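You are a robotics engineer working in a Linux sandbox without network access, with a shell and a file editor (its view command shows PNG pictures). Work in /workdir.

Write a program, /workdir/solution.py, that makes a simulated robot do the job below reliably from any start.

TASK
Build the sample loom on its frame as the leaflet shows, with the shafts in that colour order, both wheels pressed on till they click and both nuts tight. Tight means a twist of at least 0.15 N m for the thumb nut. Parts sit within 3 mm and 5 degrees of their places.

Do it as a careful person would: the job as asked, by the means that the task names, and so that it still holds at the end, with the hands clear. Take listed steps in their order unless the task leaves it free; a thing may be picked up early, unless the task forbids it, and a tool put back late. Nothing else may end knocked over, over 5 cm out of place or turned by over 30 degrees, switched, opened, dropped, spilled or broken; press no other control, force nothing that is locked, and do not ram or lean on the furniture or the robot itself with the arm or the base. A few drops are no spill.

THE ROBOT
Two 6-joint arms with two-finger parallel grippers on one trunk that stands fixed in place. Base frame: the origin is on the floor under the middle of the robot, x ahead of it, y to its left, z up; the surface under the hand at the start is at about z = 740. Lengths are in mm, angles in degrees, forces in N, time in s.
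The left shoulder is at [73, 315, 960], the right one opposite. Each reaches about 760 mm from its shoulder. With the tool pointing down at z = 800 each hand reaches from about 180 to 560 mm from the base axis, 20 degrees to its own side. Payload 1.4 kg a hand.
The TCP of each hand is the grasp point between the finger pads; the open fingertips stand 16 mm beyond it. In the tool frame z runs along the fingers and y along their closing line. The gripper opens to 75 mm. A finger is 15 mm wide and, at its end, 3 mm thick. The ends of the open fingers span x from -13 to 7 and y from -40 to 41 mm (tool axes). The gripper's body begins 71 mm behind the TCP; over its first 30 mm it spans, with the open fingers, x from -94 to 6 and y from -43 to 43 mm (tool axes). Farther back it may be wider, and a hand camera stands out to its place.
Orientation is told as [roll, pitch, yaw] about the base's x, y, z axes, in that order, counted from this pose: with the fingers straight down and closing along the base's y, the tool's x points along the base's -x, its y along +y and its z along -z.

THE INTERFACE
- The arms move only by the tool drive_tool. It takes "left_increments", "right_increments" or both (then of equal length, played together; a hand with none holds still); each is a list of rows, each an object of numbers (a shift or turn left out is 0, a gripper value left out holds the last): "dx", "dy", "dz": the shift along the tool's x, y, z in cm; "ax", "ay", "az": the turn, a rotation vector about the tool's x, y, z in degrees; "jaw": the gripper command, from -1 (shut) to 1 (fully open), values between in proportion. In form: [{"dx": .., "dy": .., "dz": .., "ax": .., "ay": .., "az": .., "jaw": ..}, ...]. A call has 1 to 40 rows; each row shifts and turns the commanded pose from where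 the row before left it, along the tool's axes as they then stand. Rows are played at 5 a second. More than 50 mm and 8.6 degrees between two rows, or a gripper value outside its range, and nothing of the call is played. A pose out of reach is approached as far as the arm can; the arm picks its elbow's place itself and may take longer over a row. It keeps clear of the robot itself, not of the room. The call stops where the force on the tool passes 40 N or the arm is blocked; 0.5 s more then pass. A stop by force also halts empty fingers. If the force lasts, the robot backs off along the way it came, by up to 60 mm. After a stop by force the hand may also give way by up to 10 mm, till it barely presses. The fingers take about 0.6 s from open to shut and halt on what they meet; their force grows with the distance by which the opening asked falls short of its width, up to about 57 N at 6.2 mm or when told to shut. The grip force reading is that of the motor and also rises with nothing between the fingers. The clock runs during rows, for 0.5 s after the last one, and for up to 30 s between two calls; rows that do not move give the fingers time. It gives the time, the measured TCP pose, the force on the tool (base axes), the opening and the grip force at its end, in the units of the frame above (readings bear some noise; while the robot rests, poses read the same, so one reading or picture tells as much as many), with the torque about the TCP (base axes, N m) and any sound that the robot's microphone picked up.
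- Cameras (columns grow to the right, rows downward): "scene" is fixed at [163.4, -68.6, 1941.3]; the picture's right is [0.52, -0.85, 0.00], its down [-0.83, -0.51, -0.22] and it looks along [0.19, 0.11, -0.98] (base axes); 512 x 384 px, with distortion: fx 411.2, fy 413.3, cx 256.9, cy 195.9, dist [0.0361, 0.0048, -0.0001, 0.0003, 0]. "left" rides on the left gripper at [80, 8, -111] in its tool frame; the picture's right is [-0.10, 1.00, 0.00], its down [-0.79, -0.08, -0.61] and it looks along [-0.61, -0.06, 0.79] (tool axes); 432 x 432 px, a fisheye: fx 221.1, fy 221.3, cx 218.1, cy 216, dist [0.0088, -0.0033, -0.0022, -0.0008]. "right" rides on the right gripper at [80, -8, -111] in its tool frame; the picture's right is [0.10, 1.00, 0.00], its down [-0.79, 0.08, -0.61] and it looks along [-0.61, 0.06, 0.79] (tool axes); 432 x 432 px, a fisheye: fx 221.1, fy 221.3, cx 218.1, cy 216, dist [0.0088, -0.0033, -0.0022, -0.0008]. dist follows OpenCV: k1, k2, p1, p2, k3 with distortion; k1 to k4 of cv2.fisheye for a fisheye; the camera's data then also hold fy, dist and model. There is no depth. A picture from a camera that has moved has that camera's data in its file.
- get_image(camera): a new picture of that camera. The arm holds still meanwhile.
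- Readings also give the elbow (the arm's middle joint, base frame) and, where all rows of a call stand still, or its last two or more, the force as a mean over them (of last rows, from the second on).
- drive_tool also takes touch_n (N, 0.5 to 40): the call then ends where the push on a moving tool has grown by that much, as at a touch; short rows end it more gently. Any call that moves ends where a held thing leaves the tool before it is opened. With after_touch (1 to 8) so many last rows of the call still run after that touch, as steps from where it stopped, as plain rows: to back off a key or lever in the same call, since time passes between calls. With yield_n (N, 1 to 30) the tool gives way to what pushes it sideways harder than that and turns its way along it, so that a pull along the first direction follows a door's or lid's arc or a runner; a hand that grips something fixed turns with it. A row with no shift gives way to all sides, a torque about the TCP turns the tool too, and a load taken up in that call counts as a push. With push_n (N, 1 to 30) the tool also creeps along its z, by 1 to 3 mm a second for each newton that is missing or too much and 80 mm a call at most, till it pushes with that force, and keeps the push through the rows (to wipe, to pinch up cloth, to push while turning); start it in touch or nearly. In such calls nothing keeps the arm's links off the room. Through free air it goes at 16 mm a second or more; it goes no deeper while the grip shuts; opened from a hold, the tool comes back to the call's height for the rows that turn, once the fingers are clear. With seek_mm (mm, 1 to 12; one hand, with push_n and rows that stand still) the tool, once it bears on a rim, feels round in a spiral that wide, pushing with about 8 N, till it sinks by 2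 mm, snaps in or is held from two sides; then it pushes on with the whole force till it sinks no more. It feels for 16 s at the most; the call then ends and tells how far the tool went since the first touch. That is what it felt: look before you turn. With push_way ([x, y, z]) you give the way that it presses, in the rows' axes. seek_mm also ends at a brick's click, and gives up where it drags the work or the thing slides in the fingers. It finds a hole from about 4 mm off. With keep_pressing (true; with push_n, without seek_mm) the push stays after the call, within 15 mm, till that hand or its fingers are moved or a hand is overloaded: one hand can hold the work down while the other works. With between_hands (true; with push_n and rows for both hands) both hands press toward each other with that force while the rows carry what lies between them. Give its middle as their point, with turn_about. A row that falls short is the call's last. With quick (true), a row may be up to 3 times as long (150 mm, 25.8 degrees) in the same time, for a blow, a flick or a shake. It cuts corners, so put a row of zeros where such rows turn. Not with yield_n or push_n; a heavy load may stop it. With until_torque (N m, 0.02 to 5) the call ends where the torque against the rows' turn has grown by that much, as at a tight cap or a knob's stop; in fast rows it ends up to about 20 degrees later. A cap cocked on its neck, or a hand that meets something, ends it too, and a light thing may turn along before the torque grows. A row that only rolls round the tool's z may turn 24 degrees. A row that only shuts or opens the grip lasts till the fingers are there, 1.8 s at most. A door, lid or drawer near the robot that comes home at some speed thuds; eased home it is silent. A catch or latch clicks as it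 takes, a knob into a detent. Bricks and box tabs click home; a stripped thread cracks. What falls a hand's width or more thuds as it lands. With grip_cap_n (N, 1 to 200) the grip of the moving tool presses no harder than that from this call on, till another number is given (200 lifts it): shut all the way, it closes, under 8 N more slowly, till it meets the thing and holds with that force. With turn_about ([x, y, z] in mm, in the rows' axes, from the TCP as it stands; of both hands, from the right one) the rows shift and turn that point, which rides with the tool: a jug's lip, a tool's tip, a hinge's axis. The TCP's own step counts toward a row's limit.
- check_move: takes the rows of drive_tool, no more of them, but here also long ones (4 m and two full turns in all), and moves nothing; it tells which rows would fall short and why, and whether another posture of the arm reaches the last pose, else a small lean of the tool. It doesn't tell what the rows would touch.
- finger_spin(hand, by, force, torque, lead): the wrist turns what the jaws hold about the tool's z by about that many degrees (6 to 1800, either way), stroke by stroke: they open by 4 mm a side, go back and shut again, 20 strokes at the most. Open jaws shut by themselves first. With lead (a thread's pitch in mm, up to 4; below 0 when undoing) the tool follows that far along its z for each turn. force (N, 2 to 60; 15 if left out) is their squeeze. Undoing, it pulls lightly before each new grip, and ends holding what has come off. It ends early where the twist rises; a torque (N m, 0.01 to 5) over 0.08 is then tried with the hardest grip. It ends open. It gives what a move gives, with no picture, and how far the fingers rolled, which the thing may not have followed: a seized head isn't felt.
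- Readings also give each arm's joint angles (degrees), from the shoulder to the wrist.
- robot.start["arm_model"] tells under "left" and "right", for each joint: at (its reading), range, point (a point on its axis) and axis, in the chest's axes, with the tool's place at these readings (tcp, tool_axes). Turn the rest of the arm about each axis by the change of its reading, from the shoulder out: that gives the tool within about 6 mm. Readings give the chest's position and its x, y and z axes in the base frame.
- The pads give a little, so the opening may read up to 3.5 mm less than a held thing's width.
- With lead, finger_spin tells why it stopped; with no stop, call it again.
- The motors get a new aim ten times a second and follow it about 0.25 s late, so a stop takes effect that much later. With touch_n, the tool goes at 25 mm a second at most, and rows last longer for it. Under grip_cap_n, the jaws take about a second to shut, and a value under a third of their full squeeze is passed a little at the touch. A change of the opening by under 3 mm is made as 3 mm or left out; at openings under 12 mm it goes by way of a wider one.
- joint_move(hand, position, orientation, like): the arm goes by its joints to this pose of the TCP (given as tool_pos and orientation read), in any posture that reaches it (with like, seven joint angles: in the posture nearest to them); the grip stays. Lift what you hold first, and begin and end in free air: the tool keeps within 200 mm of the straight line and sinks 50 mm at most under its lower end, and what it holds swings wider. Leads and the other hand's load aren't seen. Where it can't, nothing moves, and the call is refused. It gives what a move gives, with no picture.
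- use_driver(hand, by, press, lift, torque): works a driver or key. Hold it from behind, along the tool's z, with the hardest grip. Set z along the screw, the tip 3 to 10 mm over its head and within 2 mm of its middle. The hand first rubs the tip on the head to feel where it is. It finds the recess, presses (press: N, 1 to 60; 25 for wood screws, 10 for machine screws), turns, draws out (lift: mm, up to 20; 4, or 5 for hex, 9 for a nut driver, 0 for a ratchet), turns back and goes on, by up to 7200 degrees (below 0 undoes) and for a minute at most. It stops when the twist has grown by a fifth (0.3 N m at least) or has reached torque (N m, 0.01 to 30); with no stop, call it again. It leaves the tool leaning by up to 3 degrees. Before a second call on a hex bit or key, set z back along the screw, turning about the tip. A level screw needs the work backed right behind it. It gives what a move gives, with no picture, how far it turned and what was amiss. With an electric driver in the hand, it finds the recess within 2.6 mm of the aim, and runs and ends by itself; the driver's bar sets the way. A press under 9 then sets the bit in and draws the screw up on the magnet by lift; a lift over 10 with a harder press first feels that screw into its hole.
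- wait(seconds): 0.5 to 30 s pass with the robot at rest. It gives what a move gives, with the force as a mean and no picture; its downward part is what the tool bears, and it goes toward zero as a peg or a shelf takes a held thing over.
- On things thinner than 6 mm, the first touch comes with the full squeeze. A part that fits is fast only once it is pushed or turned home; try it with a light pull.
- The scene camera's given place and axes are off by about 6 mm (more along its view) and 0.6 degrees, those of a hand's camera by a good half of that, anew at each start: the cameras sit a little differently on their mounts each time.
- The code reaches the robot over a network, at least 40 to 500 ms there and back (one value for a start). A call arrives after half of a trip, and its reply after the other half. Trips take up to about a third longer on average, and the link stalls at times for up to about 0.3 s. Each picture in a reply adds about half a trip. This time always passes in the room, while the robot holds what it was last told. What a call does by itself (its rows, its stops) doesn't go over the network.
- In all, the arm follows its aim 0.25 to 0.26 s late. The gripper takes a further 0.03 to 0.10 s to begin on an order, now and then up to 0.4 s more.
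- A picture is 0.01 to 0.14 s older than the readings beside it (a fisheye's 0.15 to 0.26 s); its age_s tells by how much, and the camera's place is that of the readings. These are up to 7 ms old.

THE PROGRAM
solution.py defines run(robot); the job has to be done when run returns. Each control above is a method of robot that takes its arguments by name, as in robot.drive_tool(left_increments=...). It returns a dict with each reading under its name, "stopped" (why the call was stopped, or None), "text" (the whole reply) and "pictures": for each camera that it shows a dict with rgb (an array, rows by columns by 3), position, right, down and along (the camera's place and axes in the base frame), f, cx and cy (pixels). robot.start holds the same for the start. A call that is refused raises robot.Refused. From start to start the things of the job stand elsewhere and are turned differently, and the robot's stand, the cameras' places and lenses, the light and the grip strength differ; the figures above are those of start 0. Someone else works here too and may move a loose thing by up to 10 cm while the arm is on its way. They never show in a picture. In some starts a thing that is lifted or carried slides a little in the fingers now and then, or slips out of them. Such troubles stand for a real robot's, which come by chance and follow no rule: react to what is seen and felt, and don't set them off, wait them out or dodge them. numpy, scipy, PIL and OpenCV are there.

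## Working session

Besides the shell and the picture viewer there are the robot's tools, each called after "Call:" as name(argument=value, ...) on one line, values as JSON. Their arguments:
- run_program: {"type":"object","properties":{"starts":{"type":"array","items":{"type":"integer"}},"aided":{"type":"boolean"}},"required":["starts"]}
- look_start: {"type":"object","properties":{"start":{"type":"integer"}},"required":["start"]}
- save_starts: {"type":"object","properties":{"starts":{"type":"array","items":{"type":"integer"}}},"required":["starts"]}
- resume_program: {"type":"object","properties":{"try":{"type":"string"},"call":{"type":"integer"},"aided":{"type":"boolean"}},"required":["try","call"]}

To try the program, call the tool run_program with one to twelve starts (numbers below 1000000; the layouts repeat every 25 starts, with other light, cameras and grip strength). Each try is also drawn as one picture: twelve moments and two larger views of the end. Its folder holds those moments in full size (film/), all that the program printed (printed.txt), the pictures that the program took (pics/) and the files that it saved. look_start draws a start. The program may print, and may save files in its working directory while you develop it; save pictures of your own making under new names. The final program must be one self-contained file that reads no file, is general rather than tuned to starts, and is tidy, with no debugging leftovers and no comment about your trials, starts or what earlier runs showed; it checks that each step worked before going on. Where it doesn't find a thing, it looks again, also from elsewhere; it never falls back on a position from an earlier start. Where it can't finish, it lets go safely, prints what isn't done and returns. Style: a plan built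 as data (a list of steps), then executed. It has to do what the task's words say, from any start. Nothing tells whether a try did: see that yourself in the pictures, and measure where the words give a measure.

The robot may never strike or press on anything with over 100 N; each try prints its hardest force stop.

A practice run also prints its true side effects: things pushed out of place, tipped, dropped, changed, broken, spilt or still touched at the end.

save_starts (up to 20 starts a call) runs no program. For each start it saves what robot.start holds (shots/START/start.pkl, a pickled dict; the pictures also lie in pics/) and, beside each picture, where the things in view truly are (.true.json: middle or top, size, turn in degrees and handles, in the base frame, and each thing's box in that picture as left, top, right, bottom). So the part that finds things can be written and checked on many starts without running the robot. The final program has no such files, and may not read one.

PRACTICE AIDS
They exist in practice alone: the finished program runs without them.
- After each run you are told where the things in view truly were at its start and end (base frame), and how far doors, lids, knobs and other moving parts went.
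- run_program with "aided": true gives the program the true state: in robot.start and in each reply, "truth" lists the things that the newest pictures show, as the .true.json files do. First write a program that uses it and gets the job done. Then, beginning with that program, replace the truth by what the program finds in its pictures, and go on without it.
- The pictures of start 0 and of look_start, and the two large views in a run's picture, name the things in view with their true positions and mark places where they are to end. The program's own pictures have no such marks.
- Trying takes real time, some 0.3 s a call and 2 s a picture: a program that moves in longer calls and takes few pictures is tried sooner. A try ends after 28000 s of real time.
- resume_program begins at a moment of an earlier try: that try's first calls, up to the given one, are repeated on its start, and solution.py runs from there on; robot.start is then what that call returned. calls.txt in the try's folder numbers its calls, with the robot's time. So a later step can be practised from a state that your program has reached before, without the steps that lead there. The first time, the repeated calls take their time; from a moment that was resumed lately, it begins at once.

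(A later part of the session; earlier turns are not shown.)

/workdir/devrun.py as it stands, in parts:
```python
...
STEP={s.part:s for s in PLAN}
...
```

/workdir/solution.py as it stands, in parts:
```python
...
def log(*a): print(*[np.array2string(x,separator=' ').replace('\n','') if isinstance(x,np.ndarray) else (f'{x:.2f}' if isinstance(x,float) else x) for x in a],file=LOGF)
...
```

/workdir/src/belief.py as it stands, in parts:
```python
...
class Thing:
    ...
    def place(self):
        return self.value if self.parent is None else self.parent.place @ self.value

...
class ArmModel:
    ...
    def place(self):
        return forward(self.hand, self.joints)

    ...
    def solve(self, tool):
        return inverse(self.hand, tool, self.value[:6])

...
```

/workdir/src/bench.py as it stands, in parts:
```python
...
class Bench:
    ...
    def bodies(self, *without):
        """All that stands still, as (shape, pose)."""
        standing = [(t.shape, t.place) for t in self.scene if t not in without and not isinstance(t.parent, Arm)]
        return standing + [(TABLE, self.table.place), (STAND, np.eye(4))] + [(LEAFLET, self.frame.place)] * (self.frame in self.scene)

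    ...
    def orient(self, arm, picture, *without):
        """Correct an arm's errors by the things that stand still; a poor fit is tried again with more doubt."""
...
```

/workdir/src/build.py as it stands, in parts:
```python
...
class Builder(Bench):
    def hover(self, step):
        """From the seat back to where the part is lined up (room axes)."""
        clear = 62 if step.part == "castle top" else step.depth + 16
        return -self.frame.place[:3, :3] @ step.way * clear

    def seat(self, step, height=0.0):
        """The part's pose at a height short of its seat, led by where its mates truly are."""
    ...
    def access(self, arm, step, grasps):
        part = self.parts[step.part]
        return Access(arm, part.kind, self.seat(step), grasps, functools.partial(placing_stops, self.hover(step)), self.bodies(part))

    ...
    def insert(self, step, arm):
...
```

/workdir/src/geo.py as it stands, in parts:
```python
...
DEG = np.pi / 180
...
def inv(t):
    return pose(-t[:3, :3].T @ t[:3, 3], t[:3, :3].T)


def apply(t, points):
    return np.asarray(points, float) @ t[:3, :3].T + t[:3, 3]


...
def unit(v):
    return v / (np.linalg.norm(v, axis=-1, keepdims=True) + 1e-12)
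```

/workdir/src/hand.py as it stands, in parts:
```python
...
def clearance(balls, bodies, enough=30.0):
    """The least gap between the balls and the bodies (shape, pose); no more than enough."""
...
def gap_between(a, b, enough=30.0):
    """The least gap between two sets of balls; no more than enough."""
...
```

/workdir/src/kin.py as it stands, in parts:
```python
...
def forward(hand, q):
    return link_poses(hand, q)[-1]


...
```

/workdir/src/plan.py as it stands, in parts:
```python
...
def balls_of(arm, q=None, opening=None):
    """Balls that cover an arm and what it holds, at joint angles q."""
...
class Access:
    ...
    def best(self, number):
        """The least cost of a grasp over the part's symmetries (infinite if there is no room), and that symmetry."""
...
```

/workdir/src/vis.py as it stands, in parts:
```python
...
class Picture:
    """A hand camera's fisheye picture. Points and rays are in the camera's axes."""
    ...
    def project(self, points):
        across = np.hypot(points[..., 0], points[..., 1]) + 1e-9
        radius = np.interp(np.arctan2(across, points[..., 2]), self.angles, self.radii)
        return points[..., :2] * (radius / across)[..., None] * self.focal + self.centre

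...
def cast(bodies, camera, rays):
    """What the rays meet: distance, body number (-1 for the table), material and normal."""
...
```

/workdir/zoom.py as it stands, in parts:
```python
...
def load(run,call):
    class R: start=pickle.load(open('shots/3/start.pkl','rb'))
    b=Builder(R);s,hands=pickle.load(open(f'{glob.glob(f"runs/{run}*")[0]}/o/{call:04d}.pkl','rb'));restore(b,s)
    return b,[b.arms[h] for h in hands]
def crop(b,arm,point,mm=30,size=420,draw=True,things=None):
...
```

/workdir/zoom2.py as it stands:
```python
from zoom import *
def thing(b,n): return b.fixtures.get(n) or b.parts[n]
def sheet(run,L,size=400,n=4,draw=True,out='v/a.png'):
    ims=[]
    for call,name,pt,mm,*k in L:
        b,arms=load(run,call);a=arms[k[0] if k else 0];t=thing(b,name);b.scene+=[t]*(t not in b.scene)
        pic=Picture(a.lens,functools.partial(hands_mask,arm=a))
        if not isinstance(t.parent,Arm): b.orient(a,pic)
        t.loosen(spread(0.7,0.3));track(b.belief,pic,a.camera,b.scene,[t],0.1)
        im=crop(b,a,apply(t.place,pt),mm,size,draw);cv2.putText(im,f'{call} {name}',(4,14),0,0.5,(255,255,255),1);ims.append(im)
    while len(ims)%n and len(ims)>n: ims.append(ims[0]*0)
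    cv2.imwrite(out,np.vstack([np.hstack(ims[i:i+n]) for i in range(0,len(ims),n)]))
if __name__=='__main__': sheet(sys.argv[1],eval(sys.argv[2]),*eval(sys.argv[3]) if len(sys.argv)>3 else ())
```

Call:
run_program(starts=[25,55,75,103])

```text
start 25: the program ran to its end; ended at 243 s after 112 calls; force stops 0; side effects: none; picture: runs/021_start25/film.png
truly, at the start (base frame, mm): heddle shaft middle [336.0, 327.0, 846.0], turned -90.0 degrees; heddle shaft middle [378.0, 327.0, 846.0], turned -90.0 degrees; heddle shaft middle [420.0, 327.0, 846.0], turned -90.0 degrees; heddle shaft middle [462.0, 327.0, 846.0], turned -90.0 degrees; reed middle [294.0, 327.0, 798.0], turned -90.0 degrees; castle post middle [540.0, 415.0, 848.0], turned -90.0 degrees; beater arm middle [540.0, 360.0, 818.0], turned -90.0 degrees; castle post middle [540.0, 250.0, 848.0], turned 90.0 degrees; beater arm middle [540.0, 305.0, 818.0], turned 90.0 degrees; apron roller middle [291.0, -337.0, 767.0], turned 180.0 degrees; cross beam middle [406.0, -330.0, 757.0], turned -90.0 degrees; apron roller middle [351.0, -337.0, 767.0], turned 180.0 degrees; cross beam middle [458.0, -330.0, 757.0], turned -90.0 degrees; beater cap middle [511.0, -330.0, 765.0], turned -90.0 degrees; castle top middle [584.0, -330.0, 764.0], turned -90.0 degrees; ratchet wheel middle [315.0, 187.0, 772.0], turned 0.0 degrees
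truly, at the end (base frame, mm): heddle shaft middle [336.0, 327.0, 846.0], turned -90.0 degrees; heddle shaft middle [378.0, 327.0, 846.0], turned -90.0 degrees; heddle shaft middle [420.0, 327.0, 846.0], turned -90.0 degrees; heddle shaft middle [462.0, 327.0, 846.0], turned -90.0 degrees; reed middle [294.0, 327.0, 798.0], turned -90.0 degrees; castle post middle [540.0, 415.0, 848.0], turned -90.0 degrees; beater arm middle [540.0, 360.0, 818.0], turned -90.0 degrees; castle post middle [540.0, 250.0, 848.0], turned 90.0 degrees; beater arm middle [540.0, 305.0, 818.0], turned 90.0 degrees; apron roller middle [291.0, -337.0, 767.0], turned 180.0 degrees; cross beam middle [458.0, -322.0, 757.0], turned -92.0 degrees; apron roller middle [351.0, -337.0, 767.0], turned 180.0 degrees; cross beam middle [581.0, 0.0, 849.0], turned -90.0 degrees; beater cap middle [511.0, -330.0, 765.0], turned -90.0 degrees; castle top middle [584.0, -330.0, 764.0], turned -90.0 degrees; ratchet wheel middle [315.0, 187.0, 772.0], turned 0.0 degrees

start 55: the program ran to its end; ended at 216 s after 88 calls; force stops 0; side effects: sl post is still touched; picture: runs/021_start55/film.png
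truly, at the start (base frame, mm): heddle shaft middle [325.0, 225.0, 846.0], turned -89.0 degrees; heddle shaft middle [367.0, 226.0, 846.0], turned -89.0 degrees; heddle shaft middle [409.0, 227.0, 846.0], turned -89.0 degrees; heddle shaft middle [451.0, 228.0, 846.0], turned -89.0 degrees; reed middle [283.0, 224.0, 798.0], turned -89.0 degrees; castle post middle [527.0, 317.0, 848.0], turned -89.0 degrees; beater arm middle [528.0, 262.0, 818.0], turned -89.0 degrees; castle post middle [530.0, 152.0, 848.0], turned 91.0 degrees; beater arm middle [529.0, 207.0, 818.0], turned 91.0 degrees; apron roller middle [291.0, -436.0, 767.0], turned -180.0 degrees; cross beam middle [406.0, -430.0, 757.0], turned -90.0 degrees; apron roller middle [351.0, -436.0, 767.0], turned -180.0 degrees; cross beam middle [458.0, -430.0, 757.0], turned -90.0 degrees; beater cap middle [511.0, -430.0, 765.0], turned -90.0 degrees; castle top middle [670.0, -429.0, 756.0], turned 177.0 degrees; ratchet wheel middle [307.0, 85.0, 772.0], turned 1.0 degrees
truly, at the end (base frame, mm): heddle shaft middle [325.0, 225.0, 846.0], turned -89.0 degrees; heddle shaft middle [367.0, 226.0, 846.0], turned -89.0 degrees; heddle shaft middle [409.0, 227.0, 846.0], turned -89.0 degrees; heddle shaft middle [451.0, 228.0, 846.0], turned -89.0 degrees; reed middle [283.0, 224.0, 798.0], turned -89.0 degrees; castle post middle [523.0, 315.0, 890.0], turned -89.0 degrees; beater arm middle [528.0, 262.0, 818.0], turned -89.0 degrees; castle post middle [530.0, 152.0, 848.0], turned 91.0 degrees; beater arm middle [529.0, 207.0, 818.0], turned 91.0 degrees; apron roller middle [291.0, -436.0, 767.0], turned -180.0 degrees; cross beam middle [406.0, -430.0, 757.0], turned -90.0 degrees; apron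 roller middle [351.0, -436.0, 767.0], turned -180.0 degrees; cross beam middle [458.0, -430.0, 757.0], turned -90.0 degrees; beater cap middle [511.0, -430.0, 765.0], turned -90.0 degrees; castle top middle [670.0, -429.0, 756.0], turned 177.0 degrees; thumb nut middle [468.0, 88.0, 756.0], turned -89.0 degrees

start 75: the program ran to its end; ended at 194 s after 86 calls; force stops 0; side effects: sl arm is still touched; picture: runs/021_start75/film.png
truly, at the start (base frame, mm): heddle shaft middle [336.0, 327.0, 846.0], turned -90.0 degrees; heddle shaft middle [378.0, 327.0, 846.0], turned -90.0 degrees; heddle shaft middle [420.0, 327.0, 846.0], turned -90.0 degrees; heddle shaft middle [462.0, 327.0, 846.0], turned -90.0 degrees; reed middle [294.0, 327.0, 798.0], turned -90.0 degrees; castle post middle [540.0, 415.0, 848.0], turned -90.0 degrees; beater arm middle [540.0, 360.0, 818.0], turned -90.0 degrees; castle post middle [540.0, 250.0, 848.0], turned 90.0 degrees; beater arm middle [540.0, 305.0, 818.0], turned 90.0 degrees; apron roller middle [291.0, -336.0, 767.0], turned -180.0 degrees; cross beam middle [406.0, -330.0, 757.0], turned -90.0 degrees; apron roller middle [351.0, -336.0, 767.0], turned -180.0 degrees; cross beam middle [458.0, -330.0, 757.0], turned -90.0 degrees; beater cap middle [511.0, -330.0, 765.0], turned -90.0 degrees; castle top middle [584.0, -330.0, 764.0], turned -90.0 degrees; ratchet wheel middle [315.0, 187.0, 772.0], turned 0.0 degrees
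truly, at the end (base frame, mm): heddle shaft middle [336.0, 327.0, 846.0], turned -90.0 degrees; heddle shaft middle [378.0, 327.0, 846.0], turned -90.0 degrees; heddle shaft middle [420.0, 327.0, 846.0], turned -90.0 degrees; heddle shaft middle [462.0, 327.0, 846.0], turned -90.0 degrees; reed middle [294.0, 327.0, 798.0], turned -90.0 degrees; castle post middle [540.0, 415.0, 848.0], turned -90.0 degrees; beater arm middle [539.0, 360.0, 859.0], turned -90.0 degrees; castle post middle [540.0, 250.0, 848.0], turned 90.0 degrees; beater arm middle [540.0, 305.0, 818.0], turned 90.0 degrees; apron roller middle [291.0, -336.0, 767.0], turned -180.0 degrees; cross beam middle [406.0, -330.0, 757.0], turned -90.0 degrees; apron roller middle [351.0, -336.0, 767.0], turned -180.0 degrees; cross beam middle [458.0, -330.0, 757.0], turned -90.0 degrees; beater cap middle [511.0, -330.0, 765.0], turned -90.0 degrees; castle top middle [584.0, -330.0, 764.0], turned -90.0 degrees; ratchet wheel middle [315.0, 187.0, 772.0], turned 0.0 degrees

start 103: the program ran to its end; ended at 262 s after 149 calls; force stops 0; side effects: none; picture: runs/021_start103/film.png
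truly, at the start (base frame, mm): heddle shaft middle [326.0, 240.0, 846.0], turned -91.0 degrees; heddle shaft middle [368.0, 239.0, 846.0], turned -91.0 degrees; heddle shaft middle [410.0, 238.0, 846.0], turned -91.0 degrees; heddle shaft middle [452.0, 238.0, 846.0], turned -91.0 degrees; reed middle [284.0, 240.0, 798.0], turned -91.0 degrees; castle post middle [531.0, 324.0, 848.0], turned -91.0 degrees; beater arm middle [531.0, 269.0, 818.0], turned -91.0 degrees; castle post middle [529.0, 159.0, 848.0], turned 89.0 degrees; beater arm middle [530.0, 214.0, 818.0], turned 89.0 degrees; apron roller middle [289.0, -451.0, 767.0], turned -180.0 degrees; cross beam middle [404.0, -445.0, 757.0], turned -90.0 degrees; apron roller middle [349.0, -451.0, 767.0], turned -180.0 degrees; cross beam middle [456.0, -445.0, 757.0], turned -90.0 degrees; beater cap middle [509.0, -445.0, 765.0], turned -90.0 degrees; castle top middle [582.0, -445.0, 764.0], turned -90.0 degrees; ratchet wheel middle [303.0, 100.0, 772.0], turned -1.0 degrees
truly, at the end (base frame, mm): heddle shaft middle [326.0, 240.0, 846.0], turned -91.0 degrees; heddle shaft middle [368.0, 239.0, 846.0], turned -91.0 degrees; heddle shaft middle [410.0, 238.0, 846.0], turned -91.0 degrees; heddle shaft middle [452.0, 238.0, 846.0], turned -91.0 degrees; reed middle [284.0, 240.0, 798.0], turned -91.0 degrees; castle post middle [531.0, 324.0, 848.0], turned -91.0 degrees; beater arm middle [531.0, 269.0, 818.0], turned -91.0 degrees; castle post middle [529.0, 159.0, 848.0], turned 89.0 degrees; beater arm middle [530.0, 214.0, 818.0], turned 89.0 degrees; apron roller middle [320.0, -107.0, 798.0], turned -180.0 degrees; cross beam middle [404.0, -445.0, 757.0], turned -90.0 degrees; apron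 roller middle [349.0, -450.0, 767.0], turned -180.0 degrees; cross beam middle [456.0, -445.0, 757.0], turned -90.0 degrees; beater cap middle [509.0, -445.0, 765.0], turned -90.0 degrees; castle top middle [582.0, -445.0, 764.0], turned -90.0 degrees; ratchet wheel middle [303.0, 100.0, 772.0], turned -1.0 degrees
```

```bash
cd /workdir; cat > lg.sh <<'EOF'
# compact logs: lg.sh run [from call]
for d in runs/$1*; do echo "## $d"; grep -v -e '^ *~*^*$' -e '^ *[~^]\+[~^ ]*$' -e '^    [a-z]' -e ' survey [0-9]' $d/log.txt | awk -v c=${2:-0} '!($1 ~ /^[0-9]+$/) || $1>=c' | sed -e 's/  */ /g' -e 's/\[ /[/g' -e 's/File "solution.py", line//' | cut -c1-${3:-170}; done
EOF
sh lg.sh 021 41
```

```text
## runs/021_start103
 43 86s look top 1 share 0.56 seen 200 
 46 91s look nut 1 share 0.78 seen 24 
 49 96s look nut 1 share 0.22 seen 20 WIDE
 52 99s found nut 0.52 [563.4 93.7 742.3] [-0. 0.6 -1.4]
 57 111s found nut 0.62 [499. 164.1 741.8] [0.5 0.4 -0. ]
 62 124s look nut 1 share 0.00 seen 0 
 66 131s found nut 0.00 [497.4 164.1 739.4] [0.5 0.4 -0. ]
 71 141s found nut 0.49 [497.1 164.1 740. ] [0.5 0.4 -0. ]
=== survey call 71 t 141 real 192
('castle top', [177.0, -0.0, 18.0]) ('left nut', [183.0, -140.0, 11.0])
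 71 141s chain right c=3.0 p=[0. 2. 5.] z=[0. 0. -1.] y=[1. 0. 0.] |
 76 151s look roller 1 share 0.75 seen 82 
 79 156s look roller 1 share 0.75 seen 69 
 80 160s closing [1.5 -0.1 1. 0.2 0.2 -0. ] [0. 0.4 -0.4 0.2 0.1 -0.1]
 84 165s look roller 1 share 0.76 seen 31 
 84 165s chain right c=0.0 p=[-0. 3. 3.] z=[-0. -0. -1.] y=[1. -0. -0.] |
 88 170s look roller 1 share 0.77 seen 43 
 95 184s look roller 2 share 0.72 seen 106 
 95 184s at [[-1.1 -0.6] [0.1 -0.5]] [24.1 29. ] [-0.2 -0.1 -0.9] [-0.1 0. -0.1 0.2 -0.2 -0.3]
 95 184s enter
 99 190s look roller 2 share 0.71 seen 104 
 99 190s at [[-1.3 0.4] [-4.6 0.5]] [29.2 22.9] [1.9 -1.7 5.8] [-0.1 0. -0.1 0.2 -0.2 -0.3]
 104 196s look roller 2 share 0.74 seen 113 
 104 196s at [[-0.9 -0. ] [-1.5 -0. ]] [28.7 28.6] [1.2 -1. 0.8] [-0.2 0.5 -0.6 0.5 -0.2 -0.4]
 104 196s enter
 108 202s look roller 2 share 0.72 seen 108 
 108 202s at [[-1.2 -0. ] [-4.8 0.1]] [29. 23.4] [2.7 -1.2 6.6] [-0.2 0.5 -0.6 0.5 -0.2 -0.4]
 113 208s look roller 2 share 0.73 seen 116 
 113 208s at [[-1.6 0.3] [-1.8 0.3]] [29.2 28.8] [1.2 -1.2 0.8] [-0.2 0.5 -0.6 0.3 -0.1 -0.4]
 117 213s look roller 2 share 0.71 seen 92 WIDE
 117 213s at [[-3.5 -0.1] [-0.8 -0.1]] [23. 21.9] [0.2 -0. -0.9] [-0.2 0.5 -0.9 0.5 -0.1 -0.3]
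 121 218s look roller 2 share 0.74 seen 109 
 121 218s at [[-0.5 -0.1] [-1. -0.1]] [25.4 26.6] [0.5 -0.2 -1.1] [-0.3 0.4 -0.9 0.6 -0.1 -0.4]
 121 218s enter
 125 224s look roller 2 share 0.69 seen 105 
 125 224s at [[-0.4 -1.6] [0.1 -1.6]] [13.9 13.8] [0.6 0.1 -0.8] [-0.3 0.4 -0.9 0.6 -0.1 -0.4]
 125 224s home
 129 227s look roller 2 share 0.71 seen 97 
 129 227s at [[-0.1 -0.5] [-0.1 -0.5]] [0.9 0.6] [0.7 -1.9 1.4] [-0.3 0.4 -0.9 0.6 -0.1 -0.4]
 135 233s look roller 2 share 0.71 seen 151 
 135 233s released [-0.6 -0.3 0.8 0.3 0. -0.1]
=== front roller call 135 t 233 real 366
 135 233s chain right c=1.9 p=[0. 2. 5.] z=[0. 0.2 -1. ] y=[1. 0. 0.] |
 141 246s look roller 1 share 0.79 seen 73 
 144 250s look roller 1 share 0.84 seen 58 
 146 258s closing [-0.4 -0.1 1.5 0. -0.1 0.1] [0.3 0.5 -1.3 0.7 -0. 0.5]
 >> stopped drive_tool stopped in row 7 (right hand): the held thing left the tool; the commanded pose is now the measured one
Traceback (most recent call last):
<run_path>.Trouble: the right arm was stopped: stopped in row 7 (right hand): the held thing left the tool; the commanded pose is now the measured one
## runs/021_start25
 43 97s look top 1 share 0.57 seen 213 
 46 104s look nut 1 share 0.93 seen 21 
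 49 109s look nut 1 share 0.85 seen 19 
=== survey call 49 t 109 real 156
('castle top', [177.0, 0.0, 18.0]) ('left nut', [183.0, -140.0, 10.0]) ('right nut', [282.0, -137.0, 8.0])
 49 109s chain right c=2.7 p=[0. 42. 19.] z=[0. 0. -1.] y=[-1. 0. 0.] | left c=0.8 p=[2. -2. 9.] z=[0.9 0.3 0. ] y=[0. 0. -1.] |
 54 127s look beam 1 share 0.62 seen 41 
 57 132s look beam 1 share 0.65 seen 38 
 58 138s closing [-0.5 0.3 0.3 -0. -0.3 -0.2] [0. 0.2 -0.5 0.4 0.1 -0.1]
 62 143s look beam 1 share 0.81 seen 24 WIDE
 62 143s chain right c=0.0 p=[-0. 40. 24.] z=[-0. -0. -1.] y=[-1. -0. 0.] | left c=0.8 p=[1. 2. 9.] z=[1. 0. 0.] y=[0. 0. 1.] |
 66 153s look beam 1 share 0.42 seen 46 
 71 168s look beam 2 share 0.54 seen 88 WIDE
 73 170s look beam 1 share 0.66 seen 42 
 76 176s look beam 1 share 0.58 seen 51 
 77 181s closing [-0.1 0.8 -0.3 0. 0.1 -0. ] [0.1 0.2 -0.3 0.4 0.3 -0. ]
 83 188s look beam 2 share 0.50 seen 72 
 83 188s chain left c=0.0 p=[1. 2. 9.] z=[1. -0. -0.] y=[0. -0. 1.] |
 87 198s look beam 1 share 0.93 seen 32 
 93 210s look beam 2 share 0.75 seen 120 
 93 210s at [[-0.7 1.1] [-0.3 1.1]] [20.4 20. ] [-0.8 1. 0.3] [0. 0.1 -0.3 0.2 0. 0.1]
 93 210s enter
 97 217s look beam 2 share 0.78 seen 111 
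 97 217s at [[0.2 0.3] [0. 0.3]] [4.2 5.1] [-0.7 0.9 0.3] [0. 0.1 -0.3 0.2 0. 0.1]
 97 217s home
 101 221s look beam 2 share 0.80 seen 107 
 101 221s at [[0.6 0.1] [0.5 0.1]] [0.3 1.4] [-0.8 0.8 0.2] [0. 0.1 -0.3 0.2 0. 0.1]
 107 228s look beam 2 share 0.81 seen 166 
 107 228s released [0.2 0.2 0.3 -0.1 -0.9 -0.2]
=== back beam call 107 t 228 real 366
 107 228s chain right c=3.6 p=[0. -2. 19.] z=[0. 0. -1.] y=[-1. 0. 0.] |
 112 242s look beam 1 share 0.03 seen 55 
Traceback (most recent call last):
<run_path>.Trouble: it is not where it was
## runs/021_start55
 43 102s look top 1 share 0.36 seen 124 
 46 107s found top 0.62 [675.5 -434.3 742.2] [3.4 3.7 86. ]
 49 117s look top 1 share 0.68 seen 193 
 52 124s look nut 1 share 0.92 seen 26 
 55 129s look nut 1 share 0.30 seen 18 WIDE
 60 142s found nut 0.45 [582.3 76.7 741.5] [0. 0.8 0.3]
 65 159s found nut 0.61 [510.1 144. 741.3] [-0.8 0.4 0. ]
 69 171s look nut 1 share 0.00 seen 0 
 73 183s found nut 0.00 [510.5 143.8 739.5] [-0.9 0.4 0. ]
 76 188s found nut 0.52 [510.5 143.8 739.2] [-0.9 0.4 0. ]
=== survey call 76 t 188 real 248
('castle top', [264.0, 1.0, 9.0]) ('left nut', [183.0, -140.0, 11.0])
 76 188s chain left c=0.6 p=[-1. 0. 128.] z=[0.6 0. -0.8] y=[0. 1. 0.] |
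 80 198s look post 1 share 0.78 seen 93 
 83 204s look post 1 share 0.76 seen 84 
 84 210s closing [0.9 -1. 0.5 -0.1 -0. -0.1] [-0. -0. 0.3 -0.3 0.1 -0. ]
 88 215s look post 1 share 0.89 seen 61 
 88 215s chain left c=0.0 p=[-1. 0. 126.] z=[0.6 -0. -0.8] y=[-0. 1. -0.] |
Traceback (most recent call last):
<run_path>.Trouble: found no free way for the left arm
## runs/021_start75
 43 94s look top 1 share 0.48 seen 205 
 46 98s found top 0.70 [596.5 -319.7 737.9] [-1.5 -1.9 -1.3]
 50 112s look top 1 share 0.50 seen 120 WIDE
 54 125s found top 0.65 [592.3 -322.1 743. ] [-2.3 0.6 179.7]
 57 133s look top 1 share 0.50 seen 145 WIDE
 60 138s found top 0.59 [591. -328.1 748.5] [-0. 1.3 0.1]
 63 144s look top 1 share 0.43 seen 207 
 66 150s found top 0.54 [592.2 -327.7 748.1] [-0.2 1.3 0. ]
 70 160s look nut 1 share 0.89 seen 19 
 73 165s look nut 1 share 0.84 seen 15 
=== survey call 73 t 165 real 231
('left nut', [183.0, -140.0, 10.0]) ('right nut', [282.0, -136.0, 8.0])
 73 165s chain left c=6.2 p=[0. 2. 55.] z=[0. 0. -1.] y=[1. 0. 0.] |
 78 178s look arm 1 share 0.61 seen 29 
 81 183s look arm 1 share 0.61 seen 17 
 82 189s closing [1.6 0.8 0.8 -0.1 0.1 -0.3] [-0. 0. -0.5 0.5 -0. -0. ]
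 86 194s look arm 1 share 0.57 seen 11 
 86 194s chain left c=0.0 p=[-0. 4. 55.] z=[0. -0. -1.] y=[1. 0. 0.] |
Traceback (most recent call last):
<run_path>.Trouble: found no free way for the left arm
```

```bash
cd /workdir; sed -i 's/glob.glob(f"runs\/{run}\*")\[0\]/sorted(glob.glob(f"runs\/{run}*"))[0]/' zoom.py; cat > /tmp/r.py <<'EOF'
import sys; sys.path.insert(0,'.')
from zoom import *
for run,call,name in (('021_start55',88,'left post'),('021_start75',86,'left beater arm')):
    b,arms=load(run,call);arm=arms[0];st=STEP[name];part=arm.load
    turn=b.access(arm,st,[arm.grasp._replace(tool=inv(part.value))]).best(0)[1]
    tool=b.seat(st,np.linalg.norm(b.hover(st))+10)@turn@inv(part.value);goal,m=arm.solve(tool)
    print(arm.joints/DEG,goal/DEG,m)
    names=[t.kind for t in b.scene if t is not part]+['table','stand','leaf']
    for q in np.linspace(arm.joints,goal,8):
        B=balls_of(arm,q);c=[clearance(B,[x]) for x in b.bodies()];print(forward(arm.hand,q)[:3,3],round(min(c),1),names[np.argmin(c)],gap_between(B,balls_of(arm.other)))
EOF
python3 /tmp/r.py; python3 - <<'EOF'
import cv2,numpy as np
L=['021_start75/o/0043','021_start55/o/0049','021_start103/o/0052','021_start55/o/0060']
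im=[cv2.resize(cv2.imread(f'/workdir/runs/{x}.jpg'),None,fx=0.85,fy=0.85) for x in L]
cv2.imwrite('/workdir/v/a.png',np.vstack([np.hstack(im[:2]),np.hstack(im[2:])]))
EOF
```

```text
[-1.4 23.2 92.2 26.8 89.5 -0.8] [ 40.9  29.6  71.1  47.3 114.   33.1] 31.58166163186678
[543.7 310.8 935.4] 16.5 rack 30.0
[545.1 266.1 941.3] -8.5 arm 30.0
[542.2 221.1 947.6] -3.5 arm 30.0
[535.  176.4 954.2] 0.6 arm 30.0
[523.5 132.5 961.2] -7.4 post 30.0
[507.8  89.7 968.5] 12.6 blue 30.0
[488.2  48.6 976.1] 29.0 frame 30.0
[464.6   9.5 984.1] 25.0 frame 30.0
[ -2.7  56.9  47.4  77.2  89.8 -92.1] [ 35.5  26.6  87.   67.1  89.4 -54.3] 18.1895546091298
[546.1 366.  861.3] 10.5 post 30.0
[534.9 320.  871.8] -9.0 arm 30.0
[518.2 276.5 881.4] -6.2 post 30.0
[496.3 236.3 890. ] -4.6 post 30.0
[470.  200.  897.4] 13.0 blue 30.0
[439.9 168.1 903.8] 30.0 frame 30.0
[406.7 141.2 908.9] 22.5 frame 30.0
[371.2 119.4 912.7] 25.0 frame 30.0
```

View /workdir/v/a.png

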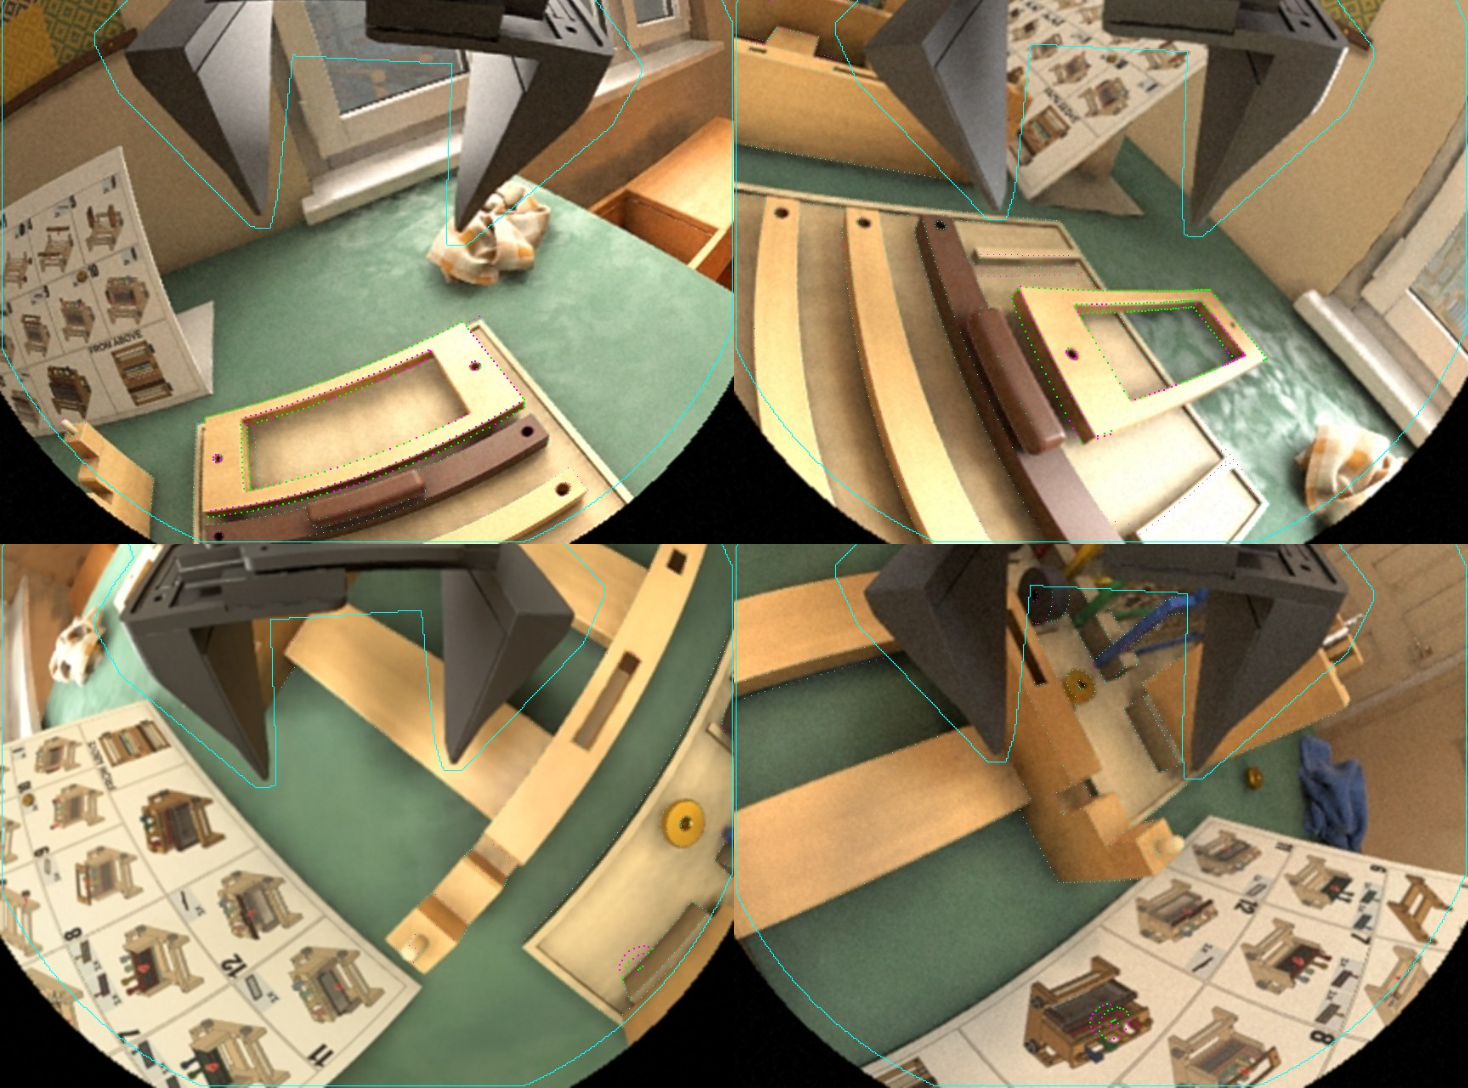

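```bash
cd /workdir; python3 - <<'EOF'
from zoom2 import *
sheet('021_start55',[(49,'castle top',(0,110,6),60),(49,'castle top',(0,-100,6),60),(52,'left nut',(0,0,6),22)],440,3,True,'v/a.png')
sheet('021_start25',[(43,'castle top',(0,100,6),60),(43,'castle top',(0,-100,6),60),(49,'right nut',(0,0,6),22)],440,3,True,'v/b.png')
cv2.imwrite('v/a.png',np.vstack([cv2.imread('v/a.png'),cv2.imread('v/b.png')]))
EOF
cat ba.py | head -70
```

```text
from zoom import *
import json,time
D=dict(f_z0=4,f_len=160,f_in=101,f_out=125,f_h=76,f_blk=138,f_top=100,f_px=149,f_py=113,f_pr=4,f_ph=14,f_s0=105.5,f_s1=118.5,f_S0=105.5,f_S1=118.5,f_sz=52,
 f_m0=-77.5,f_m1=-62.5,f_M0=-7.5,f_M1=43.5,f_my0=108.5,f_my1=117.5,f_b0=-90,f_b1=-30,f_b2=42,f_b3=102,f_bz=24,
 t_x0=-146.3,t_x1=238.3,t_y=150,t_rim=6,t_h=12,t_c0=-137.5,t_c1=-34.5,t_cy0=105,t_cy1=121,t_ch=30,t_cs=6.5,t_k0=132,t_k1=224,t_ky0=91,t_ky1=99,
 r_r=14,r_l=99.5,r_cr=15,r_cl=86,r_ar=6,r_a1=127,r_a0=-127,r_sr=5,r_s=-141,b_hy=113,b_hr=4.6,c_hy=117,c_hr=4.1,c_kx=6,c_ky=39,k_wx=38,k_wy=87,k_hy=113,k_hr=3.8,
 p_h=145,p_g=4.5,p_g0=9,p_g1=27,p_gy=-4,p_sy=0,p_sr=3,p_sh=24,a_h=95,a_g=4.5,a_gy=-4,a_py=4,a_pr=3.5,a_ph=13,
 s_t=4,s_h=100,s_bar=13,s_in=96,s_out=108,s_st=8,s_kz=164,s_kw=12,s_kt=7,s_y0=66,s_y1=22,d_h=93,d_bar=13,d_in=96,
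 g_x0=-27,g_x1=303,g_y0=-167.3,g_y1=123.4,g_rim=6,g_h=12,g_cx0=-17,g_cx1=185,g_cy0=80,g_cy1=100,g_ch=38,g_s0=213,g_s1=279,g_sy0=-95,g_sy1=106,g_sh=36,w_hr=5,w_r=24,w_t=9)
if os.path.exists('dims2.json'): D.update(json.load(open('dims2.json')))
def floor(x,y,rim,h): return [box('tray',x,y,(0,8))]+[box('tray',r,y,(8,h)) for r in ((x[0],x[0]+rim),(x[1]-rim,x[1]))]+[box('tray',x,r,(8,h)) for r in ((y[0],y[0]+rim),(y[1]-rim,y[1]))]
def solids(D):
    d=type('d',(),D);S={}
    f=[box('wood',x,both(d.f_in),(d.f_z0,d.f_bz)) for x in ((d.f_b0,d.f_b1),(d.f_b2,d.f_b3))]
    for s in (-1,1):
        y=(s*d.f_in,s*d.f_out);z=(d.f_sz,d.f_h)
        f+=[box('wood',both(d.f_len),y,(d.f_z0,d.f_sz))]+[box('wood',x,y,z) for x in ((-d.f_len,-d.f_s1),(-d.f_s0,d.f_m0),(d.f_m1,d.f_M0),(d.f_M1,d.f_S0),(d.f_S1,d.f_len))]
        for x in ((d.f_m0,d.f_m1),(d.f_M0,d.f_M1)):
            f+=[box('wood',x,(s*d.f_in,s*d.f_my0),z),box('wood',x,(s*d.f_my1,s*d.f_out),z),box('hole',x,(s*d.f_my0,s*d.f_my1),(d.f_sz,d.f_h-0.1))]
        for e in (-1,1): f+=[box('wood',(e*d.f_blk,e*d.f_len),y,(d.f_h,d.f_top)),rod('peg',2,(e*d.f_px,s*d.f_py),d.f_pr,(d.f_top,d.f_top+d.f_ph))]
    S['frame']=f
    S['tray']=floor((d.t_x0,d.t_x1),both(d.t_y),d.t_rim,d.t_h)+[box('tray',x,(s*d.t_cy0,s*d.t_cy1),(8,d.t_ch)) for s in (-1,1) for x in ((d.t_c0,-115-d.t_cs),(-115+d.t_cs,-55-d.t_cs),(-55+d.t_cs,d.t_c1))]+[box('tray',(d.t_k0,d.t_k1),(s*d.t_ky0,s*d.t_ky1),(8,18)) for s in (-1,1)]
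    S['rack']=floor((d.g_x0,d.g_x1),(d.g_y0,d.g_y1),d.g_rim,d.g_h)+[box('tray',(d.g_cx0,d.g_cx1),(s*d.g_cy0,s*d.g_cy1),(8,d.g_ch)) for s in (-1,1)]+[box('tray',(d.g_s0,d.g_s1),(d.g_sy0,d.g_sy1),(8,d.g_sh))]
    S['roller']=[rod('cloth',1,(0,0),d.r_cr,both(d.r_cl)),rod('wood',1,(0,0),d.r_r,both(d.r_l)),rod('steel',1,(0,0),d.r_ar,(d.r_a0,d.r_a1)),rod('steel',1,(0,0),d.r_sr,(d.r_s,d.r_a0))]
    S['beam']=[box('wood',both(11),both(125),(0,18))]+holes(d.b_hy,d.b_hr,18)
    S['cap']=[box('dark',both(12),both(128),(0,18)),box('dark',both(d.c_kx),both(d.c_ky),(18,34))]+holes(d.c_hy,d.c_hr,18)
    S['top']=[box('wood',(s*d.k_wx,s*51),both(128),(0,12)) for s in (-1,1)]+[box('wood',both(d.k_wx),(s*d.k_wy,s*128),(0,12)) for s in (-1,1)]+holes(d.k_hy,d.k_hr,12)
    def gr(m,half,h,G,g,gy): return [box(m,both(half),(gy,12),(0,h))]+[box(m,x,(-12,gy),(0,h)) for x in gaps_left(both(half),[x+np.array(both(g)) for x in G])]
    S['post']=gr('wood',44,d.p_h,[-d.p_g1,-d.p_g0,d.p_g0,d.p_g1],d.p_g,d.p_gy)+[rod('steel',2,(0,d.p_sy),d.p_sr,(d.p_h,d.p_h+d.p_sh))]
    S['arm']=gr('dark',13,d.a_h,[0],d.a_g,d.a_gy)+[rod('peg',2,(0,d.a_py),d.a_pr,(d.a_h,d.a_h+d.a_ph))]
    def sash(m,h,bar,i): return [box(m,both(d.s_t),both(d.s_out),z) for z in ((0,bar),(h-bar,h))]+[box(m,both(d.s_t),(s*i,s*d.s_out),(bar,h-bar)) for s in (-1,1)]+[box('wires',both(.3),both(i),(bar,h-bar))]
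    S['reed']=sash('black',d.d_h,d.d_bar,d.d_in)
    for c,y in zip(KNOBS,(d.s_y0,d.s_y1,-d.s_y1,-d.s_y0)): S[c]=sash(c,d.s_h,d.s_bar,d.s_in)+[box(c,both(d.s_t),(y-d.s_st,y+d.s_st),(d.s_h,d.s_kz)),box(c,both(d.s_kt),(y-d.s_kw,y+d.s_kw),(d.s_kz,188))]
    S['wheel']=[rod('black',1,(0,0),d.w_r,both(d.w_t)),rod('hole',1,(0,0),d.w_hr,both(d.w_t+.1))]
    return S
B=[(k,k,np.eye(4)) for k in FIXTURE_AREAS]+[v for n,v in PACKING.items() if 'nut' not in n]
def views():
    V=[]
    for run in ('013','015'):
        for f in sorted(glob.glob(f'runs/{run}*/o/*.pkl')):
            c=int(f[-8:-4])
            if run=='013' and c>47: continue
            b,(a,)=load(run,c);V.append(dict(id=(run,c),world=0,hand=a.hand,lens=a.lens,mask=hands_mask(Picture(a.lens),a),C=a.camera.place,q=a.q,play=a.play_state))
    FX=[{k:t.place for k,t in b.fixtures.items()}]
    L=pickle.load(open('runs/006_start3/log.pkl','rb'));C,F=pickle.load(open('fit.pkl','rb'));FX.append(F)
    for i,(h,r,p) in enumerate(L):
        if i not in (24,25,26,6,41):
            for o in b.arms.values(): o.take_reading(r)
            V.append(dict(id=('006',i),world=1,hand=h,lens=p,mask=hands_mask(Picture(p),b.arms[h]),C=C[i]))
    return V,FX
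def relock(v,bodies,sig):
    bel=Belief();T=[Thing(bel,'x',s,None,p,spread(0.2,0.05)) for s,p in bodies];cam=Thing(bel,'c',None,None,v['C'],sig);p=Picture(v['lens'],lambda _:v['mask'])
    sv=bel.save();best=None
    for k in (0.3,1,2):
        bel.restore(sv);cam.put(None,v['C'],sig*k);f=track(bel,p,cam,T,T,0)
        if best is None or f.share>best[0]+0.02: best=f.share,cam.place
    v['share'],v['C']=best
if __name__=='__main__':
  V,FX=pickle.load(open('ba.pkl','rb')) if os.path.exists('ba.pkl') else views()
  keys=list(D)
  for sg in eval(sys.argv[1]):
    t0=time.time();S=solids(D);SH={k:Shape(v,3.0) for k,v in S.items()}
    W=[[(SH[s],F[f]@T) for s,f,T in B] for F in FX]
    if sg==0:
        for v in V:
            if v['world']==0: relock(v,W[0],spread(2.5,0.6));print(v['id'][1],round(v['share'],2),end='; ')
        continue
    var=[solids({**D,k:D[k]+0.01}) for k in keys]
    dS={s:np.array([np.array([x[2] for x in v[s]])-np.array([x[2] for x in S[s]]) for v in var])*100 for s in S}
    nk=len(keys);N=nk+18+6*len(V);rows=[]
```

View /workdir/v/a.png

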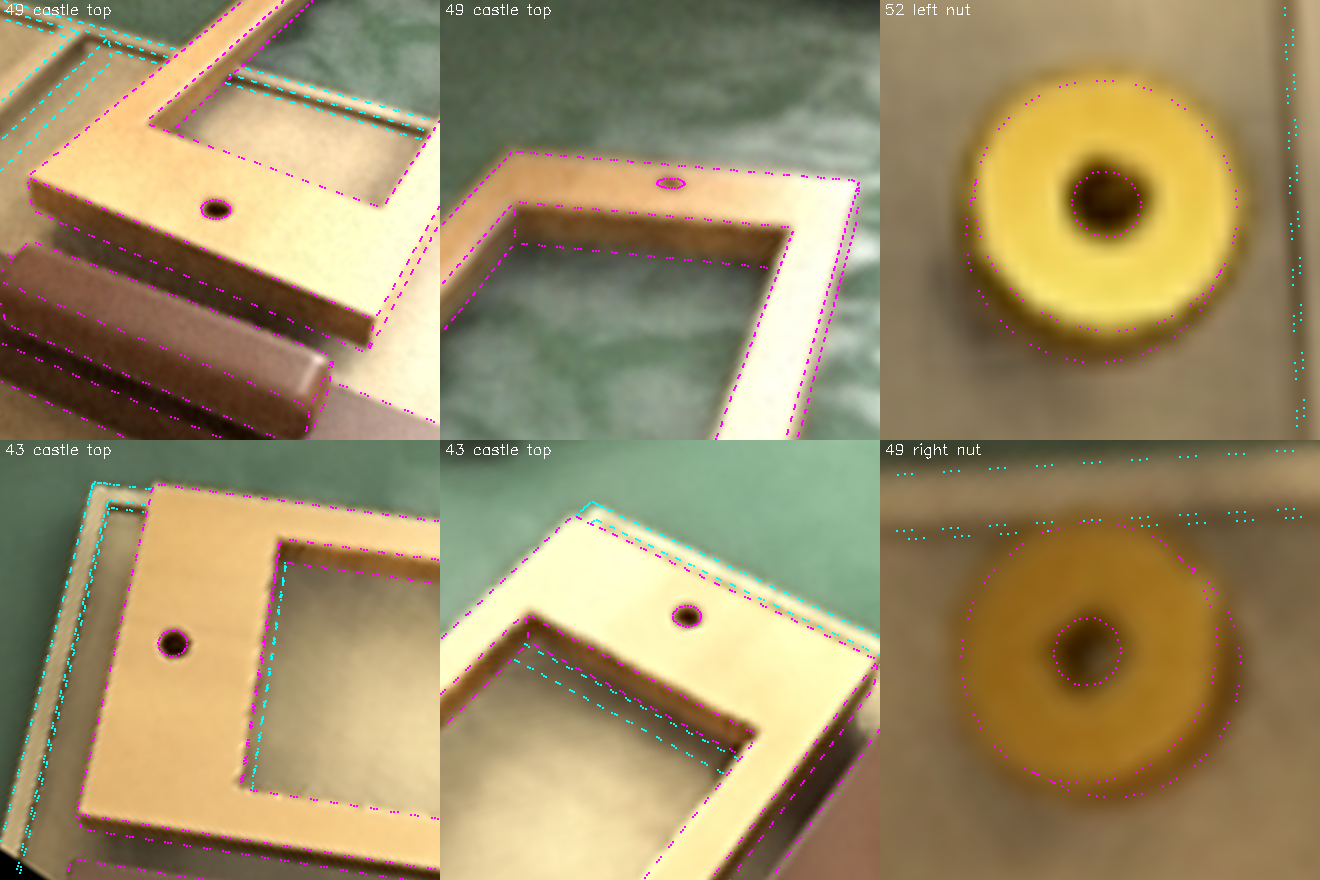

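```bash
cd /workdir; python3 - <<'EOF'
import json
seen=set()
for c in ('scene','left','right'):
  for t in json.load(open(f'shots/13/pics/000_{c}.true.json'))['things']:
    if t['name'] not in seen: seen.add(t['name']);print({k:v for k,v in t.items() if k!='box'})
from zoom2 import *
import glob
ims=[]
for run in ('021_start55','021_start25','021_start103','021_start75'):
  for f in sorted(glob.glob(f'runs/{run}/o/*.pkl')):
    call=int(f[-8:-4])
    if call<25: continue
    b,arms=load(run,call)
    for a in arms:
      for n in ('left nut',):
        c=b.parts[n].place[:3,3]+Z*6;v=a.camera.place[:3,3]-c;d=np.linalg.norm(v);p=Picture(a.lens,functools.partial(hands_mask,arm=a))
        if call>52 and d<270 and v[2]/d<0.8 and p.clearance(p.project(apply(inv(a.camera.place),c[None])))[0]>10 and cast([(t.shape,t.place) for t in b.scene],a.camera.place,unit(apply(inv(a.camera.place),c[None])))[0][0]>d-16:
            b.orient(a,p);ims.append((d,crop(b,a,b.parts[n].place[:3,3]+Z*6,24,330)))
ims=[x[1] for x in sorted(ims,key=lambda x:x[0])][:4];print(len(ims));cv2.imwrite('v/a.png',np.hstack(ims))
EOF
```

```text
{'name': 'heddle shaft', 'centre': [385.0, 178.0, 846.0], 'size': [216.0, 14.0, 188.0], 'yaw': -92.0, 'tilt': 0, 'foot_top_z': [752.0, 940.0]}
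{'name': 'reed', 'centre': [343.0, 180.0, 798.0], 'size': [216.0, 8.0, 93.0], 'yaw': -92.0, 'tilt': 0, 'foot_top_z': [752.0, 845.0]}
{'name': 'castle post', 'centre': [592.0, 259.0, 848.0], 'size': [24.0, 88.0, 193.0], 'yaw': -92.0, 'tilt': 0, 'foot_top_z': [752.0, 945.0]}
{'name': 'beater arm', 'centre': [590.0, 204.0, 818.0], 'size': [24.0, 26.0, 132.0], 'yaw': -92.0, 'tilt': 0, 'foot_top_z': [752.0, 884.0]}
{'name': 'apron roller', 'centre': [337.0, -474.0, 767.0], 'size': [30.0, 30.0, 267.0], 'yaw': 179.0, 'tilt': 90, 'foot_top_z': [749.0, 785.0]}
{'name': 'cross beam', 'centre': [452.0, -469.0, 757.0], 'size': [250.0, 22.0, 18.0], 'yaw': -91.0, 'tilt': 0, 'foot_top_z': [748.0, 766.0]}
{'name': 'beater cap', 'centre': [557.0, -470.0, 765.0], 'size': [256.0, 24.0, 34.0], 'yaw': -91.0, 'tilt': 0, 'foot_top_z': [748.0, 782.0]}
{'name': 'castle top', 'centre': [630.0, -471.0, 764.0], 'size': [256.0, 102.0, 12.0], 'yaw': -91.0, 'tilt': 0, 'foot_top_z': [758.0, 770.0]}
{'name': 'ratchet wheel', 'centre': [359.0, 39.0, 772.0], 'size': [48.0, 48.0, 18.0], 'yaw': -2.0, 'tilt': 90, 'foot_top_z': [746.0, 798.0]}
{'name': 'thumb nut', 'centre': [521.0, 34.0, 756.0], 'size': [28.0, 28.0, 16.0], 'yaw': -92.0, 'tilt': 0, 'foot_top_z': [748.0, 764.0]}
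0Traceback (most recent call last):
  File "<stdin>", line 19, in <module>
    return _nx.concatenate(arrs, 1, dtype=dtype, casting=casting)
           ~~~~~~~~~~~~~~~^^^^^^^^^^^^^^^^^^^^^^^^^^^^^^^^^^^^^^^
ValueError: need at least one array to concatenate
```

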